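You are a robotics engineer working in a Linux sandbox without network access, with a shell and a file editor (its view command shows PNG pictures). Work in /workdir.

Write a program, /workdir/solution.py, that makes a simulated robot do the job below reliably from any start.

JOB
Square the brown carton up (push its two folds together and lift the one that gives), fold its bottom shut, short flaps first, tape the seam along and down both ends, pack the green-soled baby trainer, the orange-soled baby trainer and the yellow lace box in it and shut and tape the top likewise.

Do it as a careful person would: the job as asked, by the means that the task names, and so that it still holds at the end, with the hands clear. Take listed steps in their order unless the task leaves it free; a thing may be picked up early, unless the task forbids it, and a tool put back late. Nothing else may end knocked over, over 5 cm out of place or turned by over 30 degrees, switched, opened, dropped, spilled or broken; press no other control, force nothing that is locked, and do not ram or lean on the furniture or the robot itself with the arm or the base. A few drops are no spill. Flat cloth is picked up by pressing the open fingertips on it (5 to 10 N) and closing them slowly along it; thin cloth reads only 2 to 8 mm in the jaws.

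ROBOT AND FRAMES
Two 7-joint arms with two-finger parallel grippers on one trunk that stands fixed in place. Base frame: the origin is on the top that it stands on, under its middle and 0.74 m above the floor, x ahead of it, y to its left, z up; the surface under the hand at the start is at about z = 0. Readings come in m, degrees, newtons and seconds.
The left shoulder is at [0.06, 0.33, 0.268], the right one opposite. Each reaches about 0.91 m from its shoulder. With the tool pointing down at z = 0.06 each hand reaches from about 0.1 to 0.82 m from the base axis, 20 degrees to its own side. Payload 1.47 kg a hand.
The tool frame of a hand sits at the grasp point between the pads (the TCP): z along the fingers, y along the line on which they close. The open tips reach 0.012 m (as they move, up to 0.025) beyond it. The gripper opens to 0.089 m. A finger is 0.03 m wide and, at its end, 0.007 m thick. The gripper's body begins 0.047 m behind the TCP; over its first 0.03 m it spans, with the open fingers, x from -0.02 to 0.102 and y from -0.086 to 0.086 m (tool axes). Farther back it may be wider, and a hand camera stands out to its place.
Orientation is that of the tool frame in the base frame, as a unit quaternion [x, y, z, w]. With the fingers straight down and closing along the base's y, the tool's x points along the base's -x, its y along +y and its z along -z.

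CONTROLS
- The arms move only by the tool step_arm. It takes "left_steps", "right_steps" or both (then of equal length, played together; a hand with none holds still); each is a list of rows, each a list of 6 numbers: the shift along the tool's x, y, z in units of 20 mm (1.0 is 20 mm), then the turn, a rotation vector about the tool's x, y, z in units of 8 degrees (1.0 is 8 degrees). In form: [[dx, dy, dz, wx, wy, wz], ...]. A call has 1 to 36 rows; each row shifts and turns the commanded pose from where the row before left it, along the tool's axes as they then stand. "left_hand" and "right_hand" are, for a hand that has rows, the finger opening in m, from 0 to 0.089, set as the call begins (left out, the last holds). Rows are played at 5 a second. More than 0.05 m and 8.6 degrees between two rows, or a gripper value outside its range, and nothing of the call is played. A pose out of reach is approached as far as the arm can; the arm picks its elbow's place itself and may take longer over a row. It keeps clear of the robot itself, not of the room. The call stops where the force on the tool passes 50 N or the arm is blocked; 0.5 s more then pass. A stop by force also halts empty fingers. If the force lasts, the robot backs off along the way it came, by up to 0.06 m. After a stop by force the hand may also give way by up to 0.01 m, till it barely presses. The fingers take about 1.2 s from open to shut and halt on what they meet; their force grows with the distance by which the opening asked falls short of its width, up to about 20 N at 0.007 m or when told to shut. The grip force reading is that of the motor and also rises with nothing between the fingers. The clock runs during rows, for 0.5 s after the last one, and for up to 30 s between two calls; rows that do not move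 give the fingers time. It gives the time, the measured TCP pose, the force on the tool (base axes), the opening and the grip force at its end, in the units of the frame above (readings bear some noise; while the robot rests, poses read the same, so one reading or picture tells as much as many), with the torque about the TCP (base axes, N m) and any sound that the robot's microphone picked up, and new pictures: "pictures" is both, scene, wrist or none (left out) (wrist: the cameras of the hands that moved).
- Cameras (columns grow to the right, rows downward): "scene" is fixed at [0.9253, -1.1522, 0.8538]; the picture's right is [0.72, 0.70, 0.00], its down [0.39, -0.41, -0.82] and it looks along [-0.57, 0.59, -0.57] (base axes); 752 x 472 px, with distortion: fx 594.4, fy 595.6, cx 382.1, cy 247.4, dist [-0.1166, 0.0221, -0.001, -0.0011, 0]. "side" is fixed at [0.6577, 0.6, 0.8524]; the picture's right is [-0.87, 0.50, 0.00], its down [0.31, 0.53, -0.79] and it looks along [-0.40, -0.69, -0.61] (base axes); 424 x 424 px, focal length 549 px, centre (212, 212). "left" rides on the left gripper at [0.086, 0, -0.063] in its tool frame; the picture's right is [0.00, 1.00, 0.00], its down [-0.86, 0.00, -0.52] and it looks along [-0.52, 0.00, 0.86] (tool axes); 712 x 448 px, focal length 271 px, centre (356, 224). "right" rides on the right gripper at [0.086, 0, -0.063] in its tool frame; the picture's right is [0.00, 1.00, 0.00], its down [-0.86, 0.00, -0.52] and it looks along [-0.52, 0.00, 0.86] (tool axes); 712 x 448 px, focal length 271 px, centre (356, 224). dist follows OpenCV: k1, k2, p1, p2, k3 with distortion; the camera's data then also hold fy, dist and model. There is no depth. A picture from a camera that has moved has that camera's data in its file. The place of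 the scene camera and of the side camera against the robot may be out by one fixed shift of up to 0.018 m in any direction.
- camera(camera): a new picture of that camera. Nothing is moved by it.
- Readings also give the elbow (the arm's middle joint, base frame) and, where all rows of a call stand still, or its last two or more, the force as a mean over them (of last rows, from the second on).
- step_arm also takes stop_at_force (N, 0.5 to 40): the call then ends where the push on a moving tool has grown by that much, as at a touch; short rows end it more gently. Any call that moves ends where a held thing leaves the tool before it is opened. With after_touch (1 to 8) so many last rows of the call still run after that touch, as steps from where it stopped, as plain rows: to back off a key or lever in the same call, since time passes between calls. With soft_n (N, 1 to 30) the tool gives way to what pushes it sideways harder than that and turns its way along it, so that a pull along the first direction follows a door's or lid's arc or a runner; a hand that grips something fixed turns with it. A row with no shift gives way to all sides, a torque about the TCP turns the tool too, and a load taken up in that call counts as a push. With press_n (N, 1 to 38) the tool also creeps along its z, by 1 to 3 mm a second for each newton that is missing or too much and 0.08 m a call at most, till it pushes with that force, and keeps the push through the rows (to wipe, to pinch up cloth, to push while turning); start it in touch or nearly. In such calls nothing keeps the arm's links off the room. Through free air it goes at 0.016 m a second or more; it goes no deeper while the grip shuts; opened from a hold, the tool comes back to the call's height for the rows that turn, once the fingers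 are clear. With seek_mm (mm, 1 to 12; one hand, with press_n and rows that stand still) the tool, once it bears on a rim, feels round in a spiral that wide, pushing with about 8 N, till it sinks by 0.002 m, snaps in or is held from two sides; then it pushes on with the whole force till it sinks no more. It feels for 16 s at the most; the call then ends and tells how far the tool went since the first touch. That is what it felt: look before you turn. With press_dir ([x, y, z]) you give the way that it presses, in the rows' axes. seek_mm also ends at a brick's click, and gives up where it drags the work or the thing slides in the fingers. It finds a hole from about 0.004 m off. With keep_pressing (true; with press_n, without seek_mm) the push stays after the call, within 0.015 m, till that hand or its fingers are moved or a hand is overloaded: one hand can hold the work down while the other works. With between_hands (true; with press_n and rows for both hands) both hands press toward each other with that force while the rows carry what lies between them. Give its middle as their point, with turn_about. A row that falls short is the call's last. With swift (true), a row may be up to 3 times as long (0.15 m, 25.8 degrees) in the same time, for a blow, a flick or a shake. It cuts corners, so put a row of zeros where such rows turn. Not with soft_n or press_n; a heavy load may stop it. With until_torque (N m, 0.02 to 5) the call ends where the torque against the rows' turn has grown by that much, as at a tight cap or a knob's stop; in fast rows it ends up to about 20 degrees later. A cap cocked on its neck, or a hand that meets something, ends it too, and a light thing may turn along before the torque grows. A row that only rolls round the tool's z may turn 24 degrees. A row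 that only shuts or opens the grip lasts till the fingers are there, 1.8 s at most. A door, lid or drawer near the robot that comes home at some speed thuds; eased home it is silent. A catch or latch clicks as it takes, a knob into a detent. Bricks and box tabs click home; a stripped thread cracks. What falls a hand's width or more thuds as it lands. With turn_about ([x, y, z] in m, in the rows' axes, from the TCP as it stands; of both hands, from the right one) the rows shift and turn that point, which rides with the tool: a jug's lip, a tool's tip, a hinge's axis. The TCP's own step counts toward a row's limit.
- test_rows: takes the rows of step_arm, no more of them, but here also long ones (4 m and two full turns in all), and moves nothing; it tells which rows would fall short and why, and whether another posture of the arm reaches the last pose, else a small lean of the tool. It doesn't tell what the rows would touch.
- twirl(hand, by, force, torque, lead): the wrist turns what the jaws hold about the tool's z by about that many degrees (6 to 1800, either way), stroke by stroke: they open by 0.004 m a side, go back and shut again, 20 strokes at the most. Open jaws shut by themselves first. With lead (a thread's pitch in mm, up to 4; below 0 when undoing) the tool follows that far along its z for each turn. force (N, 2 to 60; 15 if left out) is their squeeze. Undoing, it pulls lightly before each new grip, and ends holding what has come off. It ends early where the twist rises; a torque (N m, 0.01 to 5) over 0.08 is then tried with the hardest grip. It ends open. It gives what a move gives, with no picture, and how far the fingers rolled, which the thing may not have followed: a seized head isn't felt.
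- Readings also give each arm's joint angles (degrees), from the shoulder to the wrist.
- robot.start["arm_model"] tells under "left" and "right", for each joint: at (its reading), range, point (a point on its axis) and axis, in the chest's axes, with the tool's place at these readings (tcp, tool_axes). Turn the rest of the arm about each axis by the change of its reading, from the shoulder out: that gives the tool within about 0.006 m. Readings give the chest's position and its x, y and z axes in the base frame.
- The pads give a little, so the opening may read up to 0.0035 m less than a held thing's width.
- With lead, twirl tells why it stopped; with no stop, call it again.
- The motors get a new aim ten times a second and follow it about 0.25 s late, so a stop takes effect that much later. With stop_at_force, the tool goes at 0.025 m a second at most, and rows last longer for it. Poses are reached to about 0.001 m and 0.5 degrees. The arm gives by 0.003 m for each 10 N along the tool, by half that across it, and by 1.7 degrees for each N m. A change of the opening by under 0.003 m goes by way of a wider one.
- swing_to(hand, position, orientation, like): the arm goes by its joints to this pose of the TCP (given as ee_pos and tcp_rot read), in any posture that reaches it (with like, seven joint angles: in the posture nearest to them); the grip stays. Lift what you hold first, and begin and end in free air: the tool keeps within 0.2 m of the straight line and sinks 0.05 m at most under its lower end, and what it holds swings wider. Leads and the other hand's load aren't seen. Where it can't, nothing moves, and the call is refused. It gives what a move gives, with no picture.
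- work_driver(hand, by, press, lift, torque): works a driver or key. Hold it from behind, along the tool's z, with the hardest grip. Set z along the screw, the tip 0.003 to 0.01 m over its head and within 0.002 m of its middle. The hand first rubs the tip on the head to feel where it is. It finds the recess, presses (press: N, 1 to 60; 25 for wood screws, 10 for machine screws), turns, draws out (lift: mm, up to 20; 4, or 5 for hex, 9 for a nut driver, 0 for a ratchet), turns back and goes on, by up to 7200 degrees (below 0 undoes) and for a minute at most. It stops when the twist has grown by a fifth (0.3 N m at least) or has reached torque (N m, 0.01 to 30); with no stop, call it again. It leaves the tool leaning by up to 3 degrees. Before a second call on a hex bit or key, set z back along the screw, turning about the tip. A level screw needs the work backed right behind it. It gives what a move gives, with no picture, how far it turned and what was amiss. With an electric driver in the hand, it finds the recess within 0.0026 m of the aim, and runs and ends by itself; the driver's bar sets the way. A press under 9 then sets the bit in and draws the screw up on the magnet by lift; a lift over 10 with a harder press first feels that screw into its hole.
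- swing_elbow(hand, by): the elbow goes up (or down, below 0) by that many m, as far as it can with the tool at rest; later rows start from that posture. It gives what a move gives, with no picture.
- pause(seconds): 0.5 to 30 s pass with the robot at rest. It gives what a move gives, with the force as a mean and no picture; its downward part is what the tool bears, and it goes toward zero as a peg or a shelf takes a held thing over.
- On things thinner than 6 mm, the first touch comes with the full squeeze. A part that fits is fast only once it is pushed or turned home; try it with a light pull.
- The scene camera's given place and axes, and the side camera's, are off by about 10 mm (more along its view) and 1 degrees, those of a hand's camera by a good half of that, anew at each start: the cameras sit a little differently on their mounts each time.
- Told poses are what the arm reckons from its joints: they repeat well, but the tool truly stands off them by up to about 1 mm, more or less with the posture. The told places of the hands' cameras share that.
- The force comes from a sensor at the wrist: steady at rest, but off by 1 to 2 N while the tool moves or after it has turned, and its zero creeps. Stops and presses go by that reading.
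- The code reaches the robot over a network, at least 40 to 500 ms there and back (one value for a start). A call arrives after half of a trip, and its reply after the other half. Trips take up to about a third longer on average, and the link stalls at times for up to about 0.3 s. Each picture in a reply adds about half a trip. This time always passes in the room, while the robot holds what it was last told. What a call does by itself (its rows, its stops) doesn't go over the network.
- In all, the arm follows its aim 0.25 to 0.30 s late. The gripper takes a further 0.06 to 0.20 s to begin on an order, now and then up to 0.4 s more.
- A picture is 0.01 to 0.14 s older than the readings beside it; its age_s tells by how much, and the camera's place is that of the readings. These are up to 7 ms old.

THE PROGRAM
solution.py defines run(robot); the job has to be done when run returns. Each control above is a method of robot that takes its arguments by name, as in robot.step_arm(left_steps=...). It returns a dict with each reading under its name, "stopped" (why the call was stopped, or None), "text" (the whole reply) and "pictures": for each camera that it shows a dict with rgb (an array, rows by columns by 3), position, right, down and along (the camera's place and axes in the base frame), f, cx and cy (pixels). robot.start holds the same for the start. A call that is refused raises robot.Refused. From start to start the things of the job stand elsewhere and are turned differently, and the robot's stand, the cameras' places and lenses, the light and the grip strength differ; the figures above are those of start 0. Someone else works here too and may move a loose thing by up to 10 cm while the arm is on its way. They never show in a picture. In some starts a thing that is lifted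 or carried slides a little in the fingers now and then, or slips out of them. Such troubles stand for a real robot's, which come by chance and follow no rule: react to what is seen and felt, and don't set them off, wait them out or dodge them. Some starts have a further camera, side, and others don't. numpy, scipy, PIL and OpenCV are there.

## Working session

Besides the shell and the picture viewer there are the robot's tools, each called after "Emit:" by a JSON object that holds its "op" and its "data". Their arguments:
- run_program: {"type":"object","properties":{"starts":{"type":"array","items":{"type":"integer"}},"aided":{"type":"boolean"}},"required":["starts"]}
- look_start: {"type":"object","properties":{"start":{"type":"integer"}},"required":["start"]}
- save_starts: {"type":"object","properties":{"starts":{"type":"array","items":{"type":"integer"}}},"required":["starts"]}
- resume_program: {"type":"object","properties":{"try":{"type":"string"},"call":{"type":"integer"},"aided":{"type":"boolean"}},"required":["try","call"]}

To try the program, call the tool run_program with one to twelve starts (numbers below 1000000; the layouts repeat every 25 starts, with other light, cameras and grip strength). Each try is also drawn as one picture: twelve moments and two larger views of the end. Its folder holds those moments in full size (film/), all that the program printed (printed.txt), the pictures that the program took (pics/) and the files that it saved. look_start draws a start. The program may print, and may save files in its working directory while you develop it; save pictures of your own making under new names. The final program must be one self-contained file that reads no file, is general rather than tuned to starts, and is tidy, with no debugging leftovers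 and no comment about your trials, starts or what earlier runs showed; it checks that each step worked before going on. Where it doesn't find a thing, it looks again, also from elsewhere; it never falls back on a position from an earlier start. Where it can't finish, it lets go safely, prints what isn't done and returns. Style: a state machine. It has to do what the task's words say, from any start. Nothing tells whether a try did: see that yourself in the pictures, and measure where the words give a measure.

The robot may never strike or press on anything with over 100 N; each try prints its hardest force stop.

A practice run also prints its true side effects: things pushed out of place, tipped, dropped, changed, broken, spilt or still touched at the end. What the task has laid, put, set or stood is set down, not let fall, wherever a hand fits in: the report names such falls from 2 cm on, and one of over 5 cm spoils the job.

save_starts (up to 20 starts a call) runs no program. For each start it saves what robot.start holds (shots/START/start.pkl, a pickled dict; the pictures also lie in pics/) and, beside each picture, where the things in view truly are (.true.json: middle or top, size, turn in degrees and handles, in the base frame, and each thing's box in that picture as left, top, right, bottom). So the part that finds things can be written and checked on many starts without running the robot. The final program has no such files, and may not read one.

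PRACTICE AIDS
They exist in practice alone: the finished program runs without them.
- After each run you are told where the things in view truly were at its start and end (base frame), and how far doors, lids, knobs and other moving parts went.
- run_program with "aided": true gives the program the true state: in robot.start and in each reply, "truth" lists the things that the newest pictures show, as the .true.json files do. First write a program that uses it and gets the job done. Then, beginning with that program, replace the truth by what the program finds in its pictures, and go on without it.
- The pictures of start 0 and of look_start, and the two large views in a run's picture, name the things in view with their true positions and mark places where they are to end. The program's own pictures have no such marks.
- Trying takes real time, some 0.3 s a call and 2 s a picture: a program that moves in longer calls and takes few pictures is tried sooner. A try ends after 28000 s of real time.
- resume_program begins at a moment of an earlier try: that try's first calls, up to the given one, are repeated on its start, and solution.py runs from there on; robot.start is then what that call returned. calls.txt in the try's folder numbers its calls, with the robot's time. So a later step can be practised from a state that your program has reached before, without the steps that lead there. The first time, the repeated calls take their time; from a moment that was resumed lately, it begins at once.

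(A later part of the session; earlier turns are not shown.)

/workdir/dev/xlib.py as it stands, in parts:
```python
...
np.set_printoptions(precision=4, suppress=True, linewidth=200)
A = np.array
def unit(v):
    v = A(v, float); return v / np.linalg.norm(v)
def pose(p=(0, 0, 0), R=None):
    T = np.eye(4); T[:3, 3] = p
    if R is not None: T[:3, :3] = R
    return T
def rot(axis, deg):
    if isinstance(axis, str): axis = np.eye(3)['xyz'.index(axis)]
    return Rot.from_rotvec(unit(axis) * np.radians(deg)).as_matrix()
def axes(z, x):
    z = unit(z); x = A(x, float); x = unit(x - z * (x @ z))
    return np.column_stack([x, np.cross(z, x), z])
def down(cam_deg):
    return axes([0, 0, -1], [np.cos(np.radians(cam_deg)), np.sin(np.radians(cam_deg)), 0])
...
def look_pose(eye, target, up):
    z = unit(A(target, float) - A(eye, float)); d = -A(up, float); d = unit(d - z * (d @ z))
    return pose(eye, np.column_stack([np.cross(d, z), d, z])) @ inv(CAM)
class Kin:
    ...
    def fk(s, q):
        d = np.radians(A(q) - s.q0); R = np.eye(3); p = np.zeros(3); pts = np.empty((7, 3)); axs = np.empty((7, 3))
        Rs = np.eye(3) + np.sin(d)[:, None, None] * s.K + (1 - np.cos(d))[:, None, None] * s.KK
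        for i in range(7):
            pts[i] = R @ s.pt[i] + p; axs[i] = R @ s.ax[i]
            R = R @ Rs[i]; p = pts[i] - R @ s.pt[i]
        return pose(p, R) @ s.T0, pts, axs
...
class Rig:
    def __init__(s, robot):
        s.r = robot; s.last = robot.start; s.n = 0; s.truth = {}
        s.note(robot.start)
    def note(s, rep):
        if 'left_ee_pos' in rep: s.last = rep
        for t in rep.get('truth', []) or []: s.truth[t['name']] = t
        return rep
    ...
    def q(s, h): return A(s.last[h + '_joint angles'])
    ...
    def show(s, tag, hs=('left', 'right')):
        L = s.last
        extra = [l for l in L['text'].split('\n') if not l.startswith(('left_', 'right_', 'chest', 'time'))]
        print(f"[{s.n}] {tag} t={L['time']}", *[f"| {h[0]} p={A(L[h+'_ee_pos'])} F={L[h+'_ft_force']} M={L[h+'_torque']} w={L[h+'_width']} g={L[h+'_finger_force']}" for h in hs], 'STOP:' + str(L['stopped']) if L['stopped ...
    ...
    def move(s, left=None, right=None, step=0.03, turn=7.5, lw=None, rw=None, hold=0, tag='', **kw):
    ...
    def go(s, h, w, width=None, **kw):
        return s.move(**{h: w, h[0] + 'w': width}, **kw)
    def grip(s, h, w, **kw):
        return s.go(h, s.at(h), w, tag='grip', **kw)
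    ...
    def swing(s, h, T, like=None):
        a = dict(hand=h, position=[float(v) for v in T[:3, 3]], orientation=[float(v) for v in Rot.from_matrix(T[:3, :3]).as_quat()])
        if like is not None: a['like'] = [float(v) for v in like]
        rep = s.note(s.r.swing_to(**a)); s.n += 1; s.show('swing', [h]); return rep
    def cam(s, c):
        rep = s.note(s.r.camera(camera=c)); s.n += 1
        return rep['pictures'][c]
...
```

View /workdir/tmp/m.png

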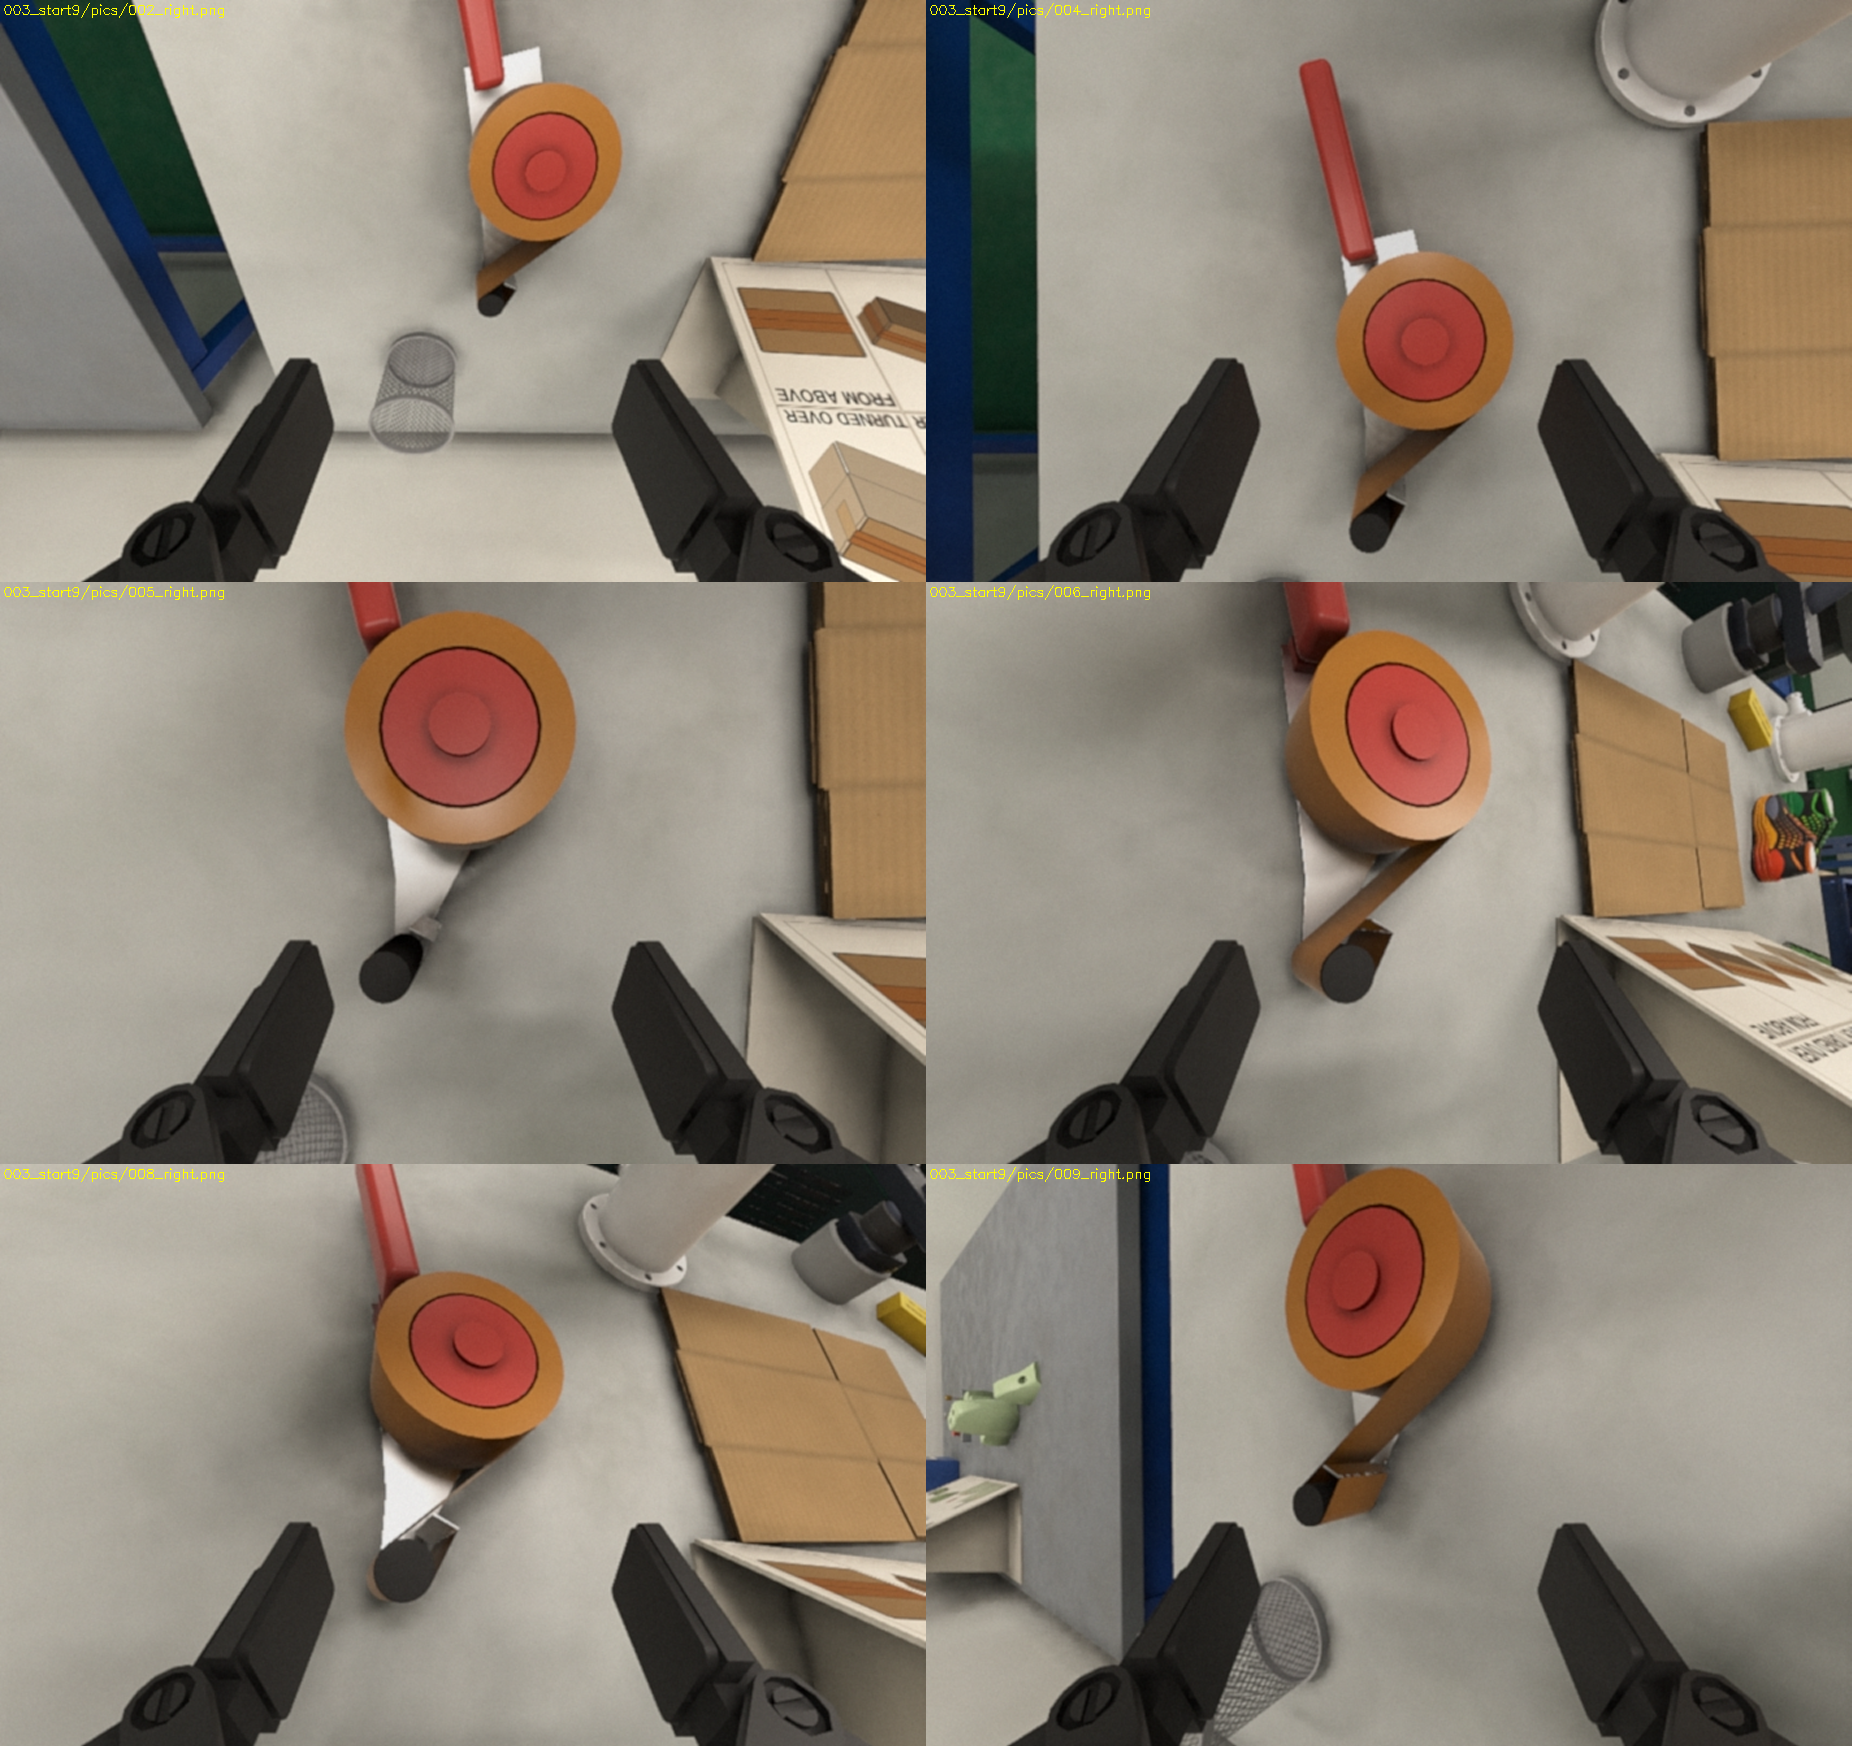

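View /workdir/runs/003_start9/film.png

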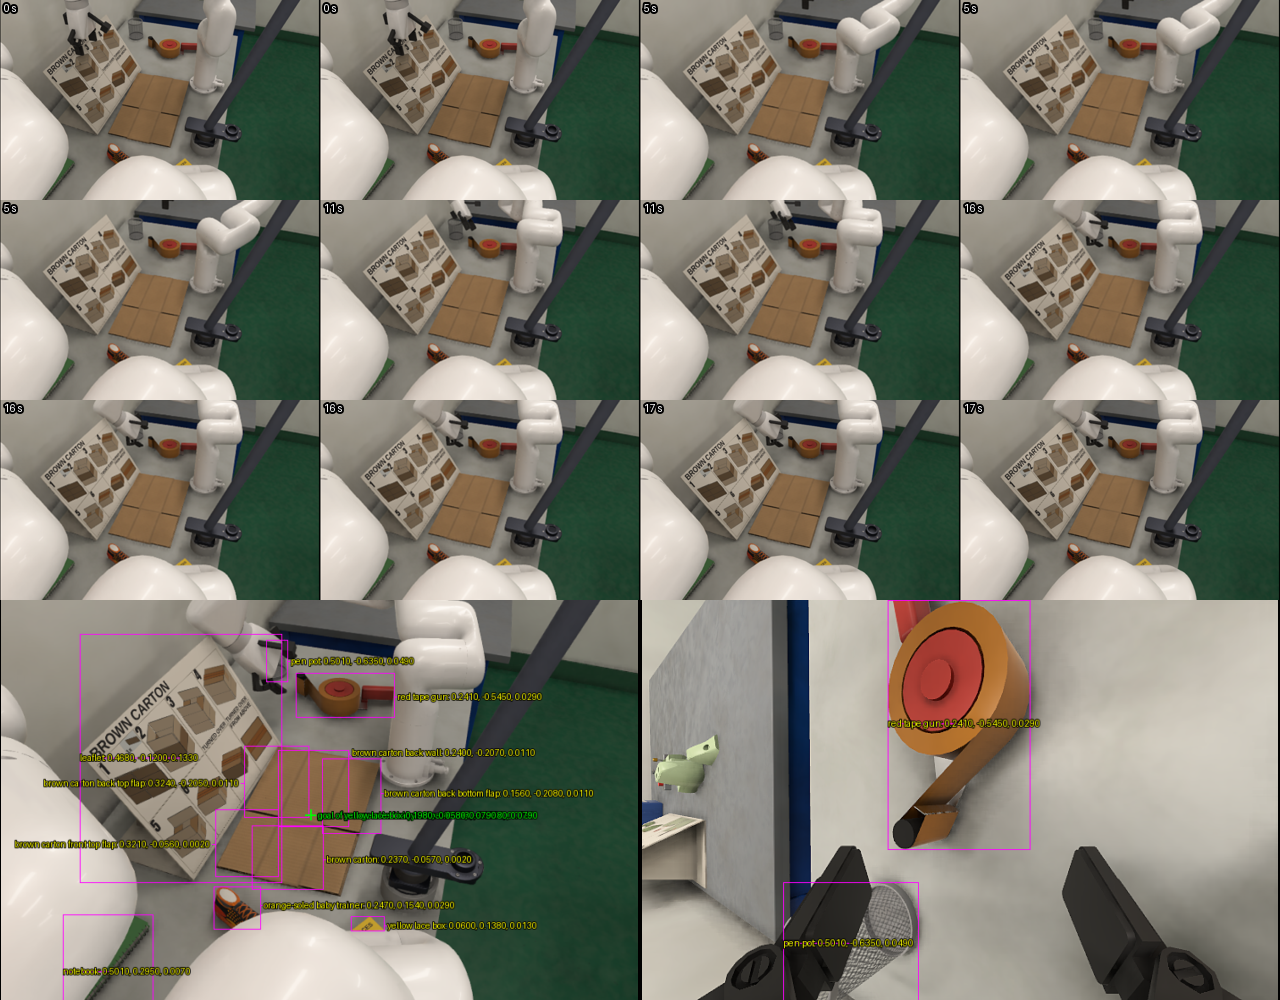

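```bash
cd /workdir && cat > vt.py <<'E'
import json, numpy as np, cv2, glob
exec(open('/workdir/dev/xlib.py').read())
def load(p):
    p=p.replace('.png','')
    c=json.load(open(p+'.json')); c={k:(np.array(v) if isinstance(v,list) else v) for k,v in c.items()}
    c['rgb']=cv2.imread(p+'.png')[:,:,::-1].copy(); return c
def proj(c,P):
    d=np.asarray(P,float)-c['position']; z=d@c['along']; x=d@c['right']/z; y=d@c['down']/z
    if 'dist' in c:
        k1,k2,p1,p2,k3=c['dist']; r=x*x+y*y; s=1+k1*r+k2*r*r+k3*r**3
        x,y=x*s+2*p1*x*y+p2*(r+2*x*x), y*s+p1*(r+2*y*y)+2*p2*x*y
    u=np.where(z>0,c['cx']+c['f']*x,-1e4); v=np.where(z>0,c['cy']+c.get('fy',c['f'])*y,-1e4)
    return np.stack([u,v],-1)-0.5
def ortho(c,T,xr,yr,res,grid=0.02):
    xs=np.arange(xr[0],xr[1],res); ys=np.arange(yr[1],yr[0],-res)
    X,Y=np.meshgrid(xs,ys); P=T[:3,3]+X[...,None]*T[:3,0]+Y[...,None]*T[:3,1]
    uv=proj(c,P).astype(np.float32)
    im=cv2.remap(c['rgb'],uv[...,0],uv[...,1],cv2.INTER_CUBIC)[:,:,::-1].copy()
    if grid:
        gx=np.arange(np.ceil(xr[0]/grid),xr[1]/grid)*grid; gy=np.arange(np.ceil(yr[0]/grid),yr[1]/grid)*grid
        for x in gx:
            u=int(round((x-xr[0])/res)); cv2.putText(im,f'{x*1000:.0f}',(u-10,10),0,0.35,(255,0,0),1)
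            for y in gy:
                v=int(round((yr[1]-y)/res)); cv2.drawMarker(im,(u,v),(255,255,0),cv2.MARKER_CROSS,5,1)
        for y in gy:
            v=int(round((yr[1]-y)/res)); cv2.putText(im,f'{y*1000:.0f}',(0,v+4),0,0.35,(255,0,0),1)
    return im
def ray(c,u,v):
    return unit(c['along']+(u+0.5-c['cx'])/c['f']*c['right']+(v+0.5-c['cy'])/c.get('fy',c['f'])*c['down'])
def hit(c,u,v,z=0):
    r=ray(c,u,v); return c['position']+r*(z-c['position'][2])/r[2]
def tri(obs):
    M=np.zeros((3,3)); b=np.zeros(3)
    for c,u,v in obs:
        r=ray(c,u,v); N=np.eye(3)-np.outer(r,r); M+=N; b+=N@c['position']
    return np.linalg.solve(M,b)
E
python3 - <<'E'
from vt import *
G=lambda z: pose([0.241,-0.545,z],rot('z',13))
d='runs/003_start9/pics/'
a=ortho(load(d+'004_right'),G(0.046),(-0.17,0.17),(-0.075,0.075),0.00025)
b=[ortho(load(d+f'00{k}_right'),G(0.054),(0.085,0.17),(-0.075,0.01),0.00025,0.01)[:340,:340] for k in (5,6,8,9)]
cv2.imwrite('tmp/a.png',np.vstack([a[:,:1360],np.hstack(b)]))
E
```

```text
(no output)
```

View /workdir/tmp/a.png

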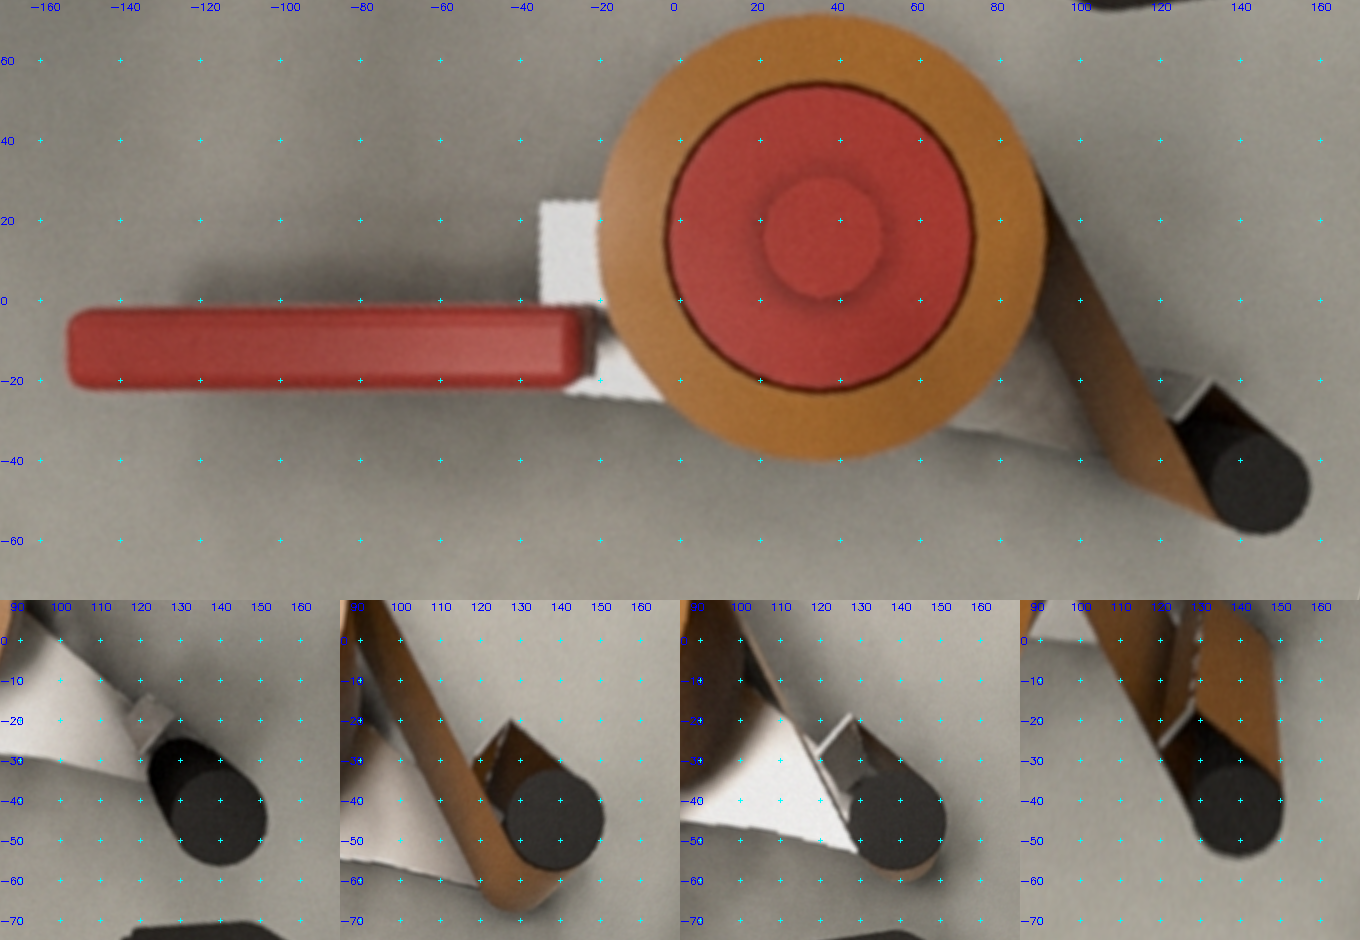

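```bash
cd /workdir && python3 - <<'E'
s=open('dev/xlib.py').read()
s=s.replace("A = np.array\n","""A = np.array
import builtins
def print(*a):
    if LOG:
        with open('log.txt', 'a') as f: builtins.print(*a, file=f)
    else: builtins.print(*a)
LOG = False
""",1)
s=s.replace("        s.note(robot.start)\n","        s.note(robot.start)\n        global LOG; LOG = True\n",1)
s=s.replace("if not l.startswith(('left_', 'right_', 'chest', 'time'))]","if not l.startswith(('left_', 'right_', 'chest', 'time', 'hardest press', 'stops so far', 'stopped in')) and 'joints allow' not in l]")
open('dev/xlib.py','w').write(s)
E
cat > dev/e2.py <<'E'
def run(robot):
    g = Rig(robot)
    g.move(left=pose([0.25, 0.1, 0.32], down(180)), right=pose([0.25, -0.2, 0.36], down(180)), lw=0.0)
    print(g.q('left'), g.q('right'))
    T = look_pose([0.25, -0.16, 0.40], [0.25, 0.1, 0.36], [0, 0, 1]); print(T)
    g.swing('right', T); print(g.q('right'))
    g.cam('right')
    g.go('left', pose([0.25, 0.1, 0.32], down(90)), turn=20)
    g.cam('right')
    g.grip('left', 0.089)
    g.cam('right')
    g.grip('left', 0.04)
    g.cam('right')
    print(g.q('left'), g.q('right'))
E
./mk e2
```

```text
(no output)
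```

Emit:
{"op": "run_program", "data": {"starts": [9]}}

```text
start 9: the program crashed; ended at 3 s after 2 calls; force stops 0; side effects: none; picture: runs/004_start9/film.png
truly, at the start (base frame, m): brown carton middle [0.239, -0.058, 0.002], turned -88.0 degrees; green-soled baby trainer middle [0.224, 0.294, 0.029], turned -66.0 degrees; brown carton inside top [0.199, -0.059, 0.079], turned -88.0 degrees; orange-soled baby trainer middle [0.247, 0.154, 0.029], turned 67.0 degrees; yellow lace box middle [0.06, 0.138, 0.013], turned -124.0 degrees; leaflet middle [0.474, -0.144, 0.133], turned -93.0 degrees; notebook middle [0.501, 0.295, 0.007], turned -10.0 degrees; brown carton back top flap middle [0.327, -0.206, 0.011], turned to 0.0 degrees (shut 90.0, open 0.0); brown carton front top flap middle [0.322, -0.056, 0.002], turned to 0.0 degrees (shut 90.0, open 0.0); brown carton left top flap middle [0.318, -0.021, 0.008], turned to 0.0 degrees (shut 90.0, open 0.0); brown carton right top flap middle [0.324, -0.241, 0.004], turned to -0.0 degrees (shut 90.0, open 0.0); brown carton back wall middle [0.243, -0.208, 0.011], turned to 178.0 degrees (shut 90.0, open 0.0); brown carton left wall middle [0.238, -0.023, 0.008], turned to 2.0 degrees (shut 90.0, open 0.0); brown carton right wall middle [0.244, -0.243, 0.004], turned to 2.0 degrees (shut 90.0, open 0.0); brown carton back bottom flap middle [0.159, -0.21, 0.011], turned to 0.0 degrees (shut 90.0, open 0.0); brown carton front bottom flap middle [0.155, -0.061, 0.002], turned to 0.0 degrees (shut 90.0, open 0.0)
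truly, at the end (base frame, m): brown carton middle [0.239, -0.058, 0.002], turned -88.0 degrees; green-soled baby trainer middle [0.224, 0.294, 0.029], turned -66.0 degrees; brown carton inside top [0.199, -0.059, 0.079], turned -88.0 degrees; orange-soled baby trainer middle [0.247, 0.154, 0.029], turned 67.0 degrees; yellow lace box middle [0.06, 0.138, 0.013], turned -124.0 degrees; brown carton left wall middle [0.238, -0.023, 0.008], turned to 2.0 degrees (shut 90.0, open 0.0); brown carton left top flap middle [0.318, -0.021, 0.008], turned to 0.0 degrees (shut 90.0, open 0.0); brown carton left bottom flap middle [0.158, -0.025, 0.008], turned to 0.0 degrees (shut 90.0, open 0.0); brown carton back wall middle [0.243, -0.208, 0.011], turned to 178.0 degrees (shut 90.0, open 0.0); leaflet middle [0.474, -0.144, 0.133], turned -93.0 degrees; brown carton back top flap middle [0.327, -0.206, 0.011], turned to 0.0 degrees (shut 90.0, open 0.0); brown carton right wall middle [0.244, -0.243, 0.004], turned to 2.0 degrees (shut 90.0, open 0.0); brown carton back bottom flap middle [0.159, -0.21, 0.011], turned to 0.0 degrees (shut 90.0, open 0.0); brown carton front top flap middle [0.322, -0.056, 0.002], turned to 0.0 degrees (shut 90.0, open 0.0); brown carton right top flap middle [0.324, -0.241, 0.004], turned to -0.0 degrees (shut 90.0, open 0.0); brown carton right bottom flap middle [0.164, -0.245, 0.004], turned to -0.0 degrees (shut 90.0, open 0.0)
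truly, parts that move: brown carton back top flap turns from 90 (shut) to 0 (open) degrees: 0 at the start, 0 to 0 on the way, 0 at the end; brown carton front top flap turns from 90 (shut) to 0 (open) degrees: 0 at the start, 0 to 0 on the way, 0 at the end; brown carton left top flap turns from 90 (shut) to 0 (open) degrees: 0 at the start, 0 to 0 on the way, 0 at the end; brown carton right top flap turns from 90 (shut) to 0 (open) degrees: -0 at the start, -0 to -0 on the way, -0 at the end; brown carton back wall turns from 90 (shut) to 0 (open) degrees: 178 at the start, 178 to 178 on the way, 178 at the end; brown carton left wall turns from 90 (shut) to 0 (open) degrees: 2 at the start, 2 to 2 on the way, 2 at the end; brown carton right wall turns from 90 (shut) to 0 (open) degrees: 2 at the start, 2 to 2 on the way, 2 at the end; brown carton back bottom flap turns from 90 (shut) to 0 (open) degrees: 0 at the start, 0 to 0 on the way, 0 at the end
Traceback (most recent call last):
  File "solution.py", line 137, in run
    g.swing('right', T); print(g.q('right'))
    ~~~~~~~^^^^^^^^^^^^
  File "solution.py", line 121, in swing
    rep = s.note(s.r.swing_to(**a)); s.n += 1; s.show('swing', [h]); return rep
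                 ~~~~~~~~~~~~^^^^^
Refused: it found no way there; nothing moved
```

```bash
cd /workdir && cat >> dev/xlib.py <<'E'
def arm_caps(kin, q):
    T, p, a = kin.fk(q)
    up = unit(p[2] - p[1]); fa = a[4] * np.sign(a[4] @ (p[4] - p[3])); z = T[:3, 2]
    b = p[0] * [1, 1, 0]
    k = p[4] - 0.3425 * fa
    return [(b, p[0], 0.05), (p[0], p[0] + 0.07 * a[1], 0.05), (p[0] + 0.075 * a[1], p[0] + 0.075 * a[1] + 0.11 * up, 0.046),
            (p[0] + 0.07 * a[1] + 0.11 * up, p[0] + 0.15 * up, 0.046), (p[0] + 0.15 * up, p[0] + 0.21 * up, 0.046), (p[0] + 0.21 * up, p[3], 0.046),
            (p[3], p[3] - 0.065 * a[3], 0.046), (p[3] - 0.065 * a[3], k - 0.06 * a[3] + 0.07 * fa, 0.042), (k - 0.06 * a[3] + 0.07 * fa, k + 0.13 * fa, 0.042),
            (k + 0.13 * fa, k + 0.23 * fa, 0.042), (k + 0.23 * fa, k + 0.28 * fa + 0.05 * a[5], 0.04), (k + 0.28 * fa + 0.05 * a[5], p[4] + 0.05 * a[5], 0.04),
            (p[4] + 0.05 * a[5], p[4], 0.042), (p[4], p[6] - 0.085 * z, 0.042), (p[6] - 0.085 * z, p[6] + 0.03 * z, 0.042)]
E
cat >> vt.py <<'E'
def draw_caps(im,c,caps,col=(0,0,255),sc=1):
    m=np.zeros(im.shape[:2],np.uint8)
    for a,b,r in caps:
        for s in np.linspace(0,1,12):
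            p=a*(1-s)+b*s; d=unit(p-c['position']); R=axes(d,[0.3,0.2,1])
            if (p-c['position'])@c['along']<0.05: continue
            t=np.linspace(0,6.28,24); P=p+r*(np.outer(np.cos(t),R[:,0])+np.outer(np.sin(t),R[:,1]))
            cv2.fillConvexPoly(m,(proj(c,P)*sc).astype(np.int32),1)
    cs,_=cv2.findContours(m,cv2.RETR_LIST,cv2.CHAIN_APPROX_NONE); cv2.drawContours(im,cs,-1,col,1)
S0=pickle.load(open('/workdir/shots/9/start.pkl','rb'))
KIN={h:Kin(S0['arm_model'][h],A(S0['chest position'])) for h in ('left','right')}
E
python3 - <<'E'
from vt import *
ims=[]
for s,cam in [(0,'scene'),(16,'scene'),(2,'scene'),(11,'scene')]:
    st=pickle.load(open(f'shots/{s}/start.pkl','rb')); c=st['pictures'][cam]; im=c['rgb'][:,:,::-1].copy()
    for h in KIN: draw_caps(im,c,arm_caps(KIN[h],st[h+'_joint angles']))
    ims.append(im)
cv2.imwrite('tmp/a.png',np.vstack([np.hstack(ims[:2]),np.hstack(ims[2:])]))
for h in KIN:
    T,p,a=KIN[h].fk(np.zeros(7)); print(T,p,a,sep='\n')
E
cat > dev/e2.py <<'E'
def run(robot):
    g = Rig(robot)
    g.move(left=pose([0.25, 0.12, 0.30], down(180)), right=pose([0.3, -0.2, 0.36], down(180)), lw=0.0)
    g.go('left', pose([0.25, 0.2, 0.14], down(180)))
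    T = look_pose([0.25, -0.1, 0.30], [0.25, 0.2, 0.22], [0, 0, -1]); print(T)
    g.go('right', [pose([0.3, -0.15, 0.3], down(-90)), T]); print(g.q('right'))
    g.cam('right')
    g.go('left', pose([0.25, 0.2, 0.14], down(90)), turn=20)
    g.cam('right')
    g.grip('left', 0.089)
    g.cam('right')
    g.grip('left', 0.04)
    g.cam('right')
    print(g.q('left'), g.q('right'))
E
./mk e2
```

```text
Traceback (most recent call last):
  File "<stdin>", line 9, in <module>
TypeError: print() got an unexpected keyword argument 'sep'
```

View /workdir/tmp/a.png

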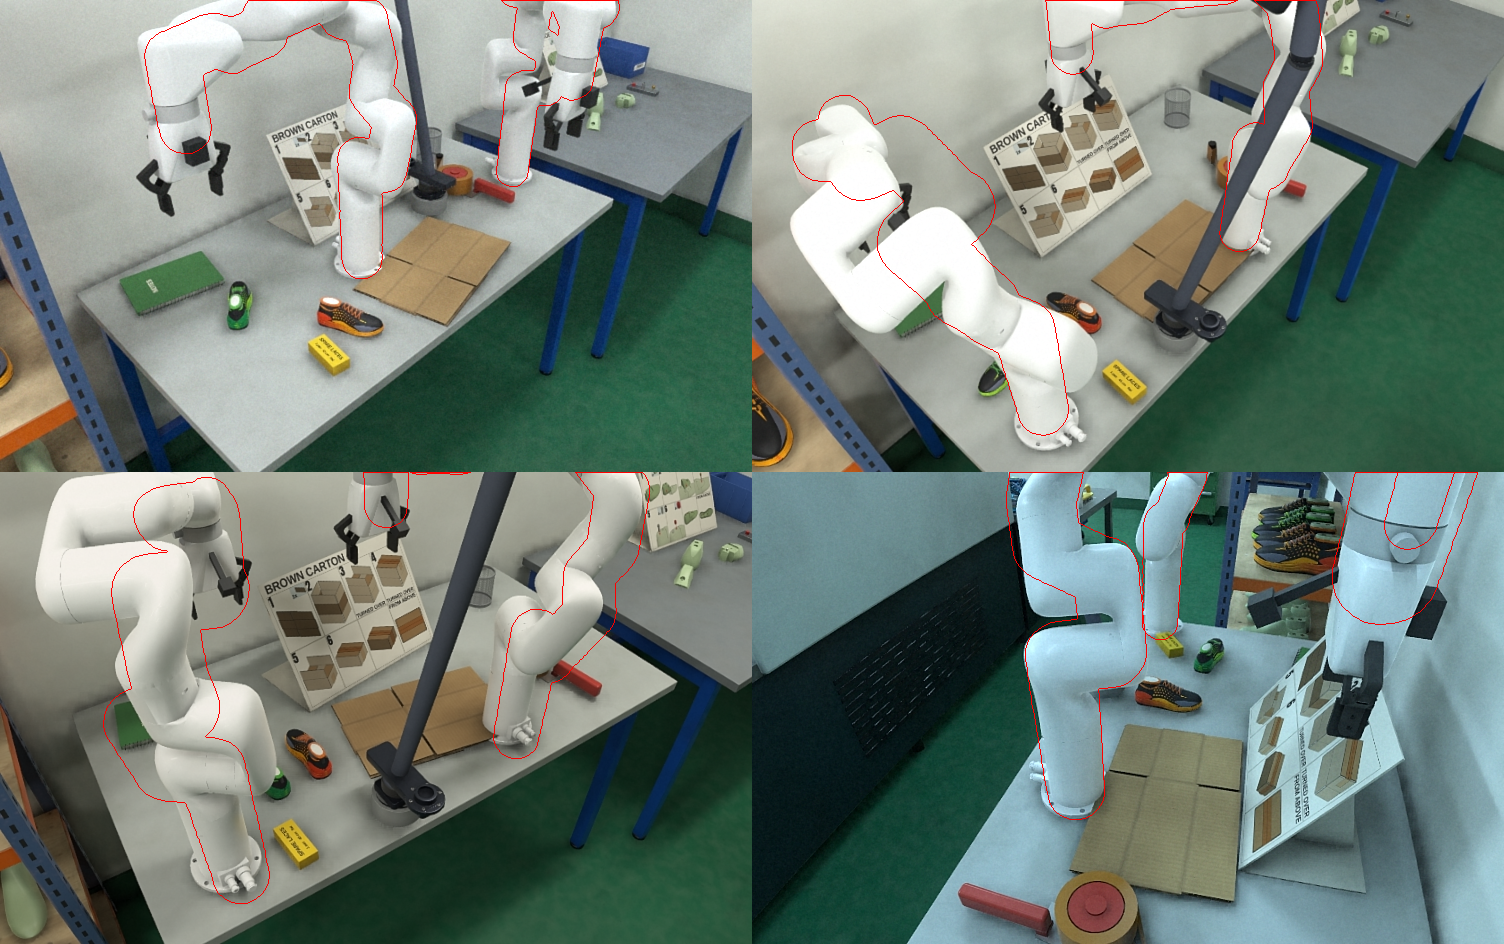

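Emit:
{"op": "run_program", "data": {"starts": [9], "aided": true}}

```text
start 9: the program ran to its end; ended at 19 s after 10 calls; force stops 0; side effects: none; picture: runs/005_start9/film.png
truly, at the start (base frame, m): brown carton middle [0.239, -0.058, 0.002], turned -88.0 degrees; green-soled baby trainer middle [0.224, 0.294, 0.029], turned -66.0 degrees; brown carton inside top [0.199, -0.059, 0.079], turned -88.0 degrees; orange-soled baby trainer middle [0.247, 0.154, 0.029], turned 67.0 degrees; yellow lace box middle [0.06, 0.138, 0.013], turned -124.0 degrees; leaflet middle [0.474, -0.144, 0.133], turned -93.0 degrees; notebook middle [0.501, 0.295, 0.007], turned -10.0 degrees; brown carton back top flap middle [0.327, -0.206, 0.011], turned to 0.0 degrees (shut 90.0, open 0.0); brown carton front top flap middle [0.322, -0.056, 0.002], turned to 0.0 degrees (shut 90.0, open 0.0); brown carton left top flap middle [0.318, -0.021, 0.008], turned to 0.0 degrees (shut 90.0, open 0.0); brown carton right top flap middle [0.324, -0.241, 0.004], turned to -0.0 degrees (shut 90.0, open 0.0); brown carton back wall middle [0.243, -0.208, 0.011], turned to 178.0 degrees (shut 90.0, open 0.0); brown carton left wall middle [0.238, -0.023, 0.008], turned to 2.0 degrees (shut 90.0, open 0.0); brown carton right wall middle [0.244, -0.243, 0.004], turned to 2.0 degrees (shut 90.0, open 0.0); brown carton back bottom flap middle [0.159, -0.21, 0.011], turned to 0.0 degrees (shut 90.0, open 0.0); brown carton front bottom flap middle [0.155, -0.061, 0.002], turned to 0.0 degrees (shut 90.0, open 0.0)
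truly, at the end (base frame, m): brown carton middle [0.239, -0.058, 0.002], turned -88.0 degrees; green-soled baby trainer middle [0.224, 0.294, 0.029], turned -66.0 degrees; brown carton inside top [0.199, -0.059, 0.079], turned -88.0 degrees; orange-soled baby trainer middle [0.247, 0.154, 0.029], turned 67.0 degrees; yellow lace box middle [0.06, 0.138, 0.013], turned -124.0 degrees; brown carton left wall middle [0.238, -0.023, 0.008], turned to 2.0 degrees (shut 90.0, open 0.0); brown carton left top flap middle [0.318, -0.021, 0.008], turned to 0.0 degrees (shut 90.0, open 0.0); brown carton left bottom flap middle [0.158, -0.025, 0.008], turned to 0.0 degrees (shut 90.0, open 0.0); notebook middle [0.501, 0.295, 0.007], turned -10.0 degrees; brown carton front top flap middle [0.322, -0.056, 0.002], turned to 0.0 degrees (shut 90.0, open 0.0); brown carton front bottom flap middle [0.155, -0.061, 0.002], turned to 0.0 degrees (shut 90.0, open 0.0); leaflet middle [0.474, -0.144, 0.133], turned -93.0 degrees; brown carton back wall middle [0.243, -0.208, 0.011], turned to 178.0 degrees (shut 90.0, open 0.0); brown carton back top flap middle [0.327, -0.206, 0.011], turned to 0.0 degrees (shut 90.0, open 0.0); brown carton back bottom flap middle [0.159, -0.21, 0.011], turned to 0.0 degrees (shut 90.0, open 0.0); brown carton right wall middle [0.244, -0.243, 0.004], turned to 2.0 degrees (shut 90.0, open 0.0)
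truly, parts that move: brown carton back top flap turns from 90 (shut) to 0 (open) degrees: 0 at the start, 0 to 0 on the way, 0 at the end; brown carton front top flap turns from 90 (shut) to 0 (open) degrees: 0 at the start, 0 to 0 on the way, 0 at the end; brown carton left top flap turns from 90 (shut) to 0 (open) degrees: 0 at the start, 0 to 0 on the way, 0 at the end; brown carton right top flap turns from 90 (shut) to 0 (open) degrees: -0 at the start, -0 to -0 on the way, -0 at the end; brown carton back wall turns from 90 (shut) to 0 (open) degrees: 178 at the start, 178 to 178 on the way, 178 at the end; brown carton left wall turns from 90 (shut) to 0 (open) degrees: 2 at the start, 2 to 2 on the way, 2 at the end; brown carton right wall turns from 90 (shut) to 0 (open) degrees: 2 at the start, 2 to 2 on the way, 2 at the end; brown carton back bottom flap turns from 90 (shut) to 0 (open) degrees: 0 at the start, 0 to 0 on the way, 0 at the end
```

```bash
cd /workdir && sed -i 's/^    b = p\[0\] \* \[1, 1, 0\]/    b = p[0] * [1, 1, 0]; a = a * -np.sign(b[1])/' dev/xlib.py && cat runs/005_start9/log.txt | cut -c1-150; python3 - <<'E'
from vt import *
fs=sorted(glob.glob('runs/005_start9/pics/*right.png'))[1:]
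T=pose([0.25,0.2,0.14],np.column_stack([[1,0,0],[0,0,1],[0,-1,0]]))
ims=[ortho(load(f),T,(-0.12,0.1),(-0.04,0.3),0.0005) for f in fs]
cv2.imwrite('tmp/a.png',np.hstack(ims))
for h in KIN:
    T,p,a=KIN[h].fk(np.zeros(7)); print(T[:3]);print(np.hstack([p,a]))
E
```

```text
[1]  t=3.3 | l p=[0.2505 0.1197 0.3001] F=[0.0, 0.6, -0.4] M=[-0.09, 0.0, 0.0] w=0.0 g=14.4 | r p=[ 0.3001 -0.1989  0.3606] F=[-0.6, -0.1, -0.5] M=[0.
[2]  t=5.3 | l p=[0.2508 0.2013 0.1404] F=[-0.7, 0.5, -0.2] M=[-0.05, -0.11, 0.0] w=0.0 g=14.7  
[[ 0.     -1.      0.      0.25  ]
 [-0.7205  0.      0.6935  0.0057]
 [-0.6935  0.     -0.7205  0.3142]
 [ 0.      0.      0.      1.    ]]
[3]  t=9.8 | r p=[0.251  0.0048 0.3127] F=[-0.8, 0.2, -0.7] M=[0.05, -0.11, -0.09] w=0.0887 g=0.0  
[ 134.8 -100.4  -51.4  149.4  -73.2   76.1 -163.3]
[5]  t=13.2 | l p=[0.2468 0.205  0.1362] F=[0.0, 0.0, -0.5] M=[0.03, 0.07, -0.06] w=0.0 g=14.6 STOP:stopped in row 5 (left hand): the arm was blocked 
[7] grip t=16.6 | l p=[0.2457 0.2049 0.1361] F=[0.1, -0.2, -0.3] M=[0.05, 0.1, -0.07] w=0.0887 g=0.0  
[9] grip t=18.6 | l p=[0.2456 0.2049 0.136 ] F=[-0.1, -0.1, -0.5] M=[0.03, 0.06, -0.07] w=0.0405 g=0.0  
[  81.1  -65.3  -47.   167.4  -44.7   74.6 -175.1] [ 134.7 -100.4  -51.5  149.5  -73.4   75.9 -163.2]
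[[-1.     -0.0001  0.0001 -0.0408]
 [ 0.0001 -1.     -0.      0.3299]
 [ 0.0001 -0.      1.      1.1504]]
[[ 0.06    0.3299  0.268   0.      0.     -1.    ]
 [ 0.06    0.3299  0.268   0.      1.      0.    ]
 [ 0.06    0.3299  0.561   0.      0.     -1.    ]
 [ 0.1126  0.3299  0.5611  0.      1.      0.0001]
 [ 0.0352  0.3298  0.9035  0.      0.0001 -1.    ]
 [ 0.0352  0.3298  0.9035  0.      1.      0.0001]
 [-0.0408  0.3299  1.0006 -0.0001  0.     -1.    ]]
[[-1.      0.0002  0.     -0.0409]
 [-0.0002 -1.      0.0001 -0.3301]
 [ 0.      0.0001  1.      1.1504]]
[[ 0.06   -0.3301  0.268   0.      0.      1.    ]
 [ 0.06   -0.3301  0.268  -0.0001  1.      0.    ]
 [ 0.06   -0.3301  0.5611 -0.     -0.      1.    ]
 [ 0.1125 -0.3301  0.5611 -0.0001  1.     -0.    ]
 [ 0.0351 -0.3301  0.9036  0.      0.0001  1.    ]
 [ 0.0351 -0.3301  0.9036 -0.      1.     -0.0001]
 [-0.0409 -0.3301  1.0006  0.      0.0001  1.    ]]
```

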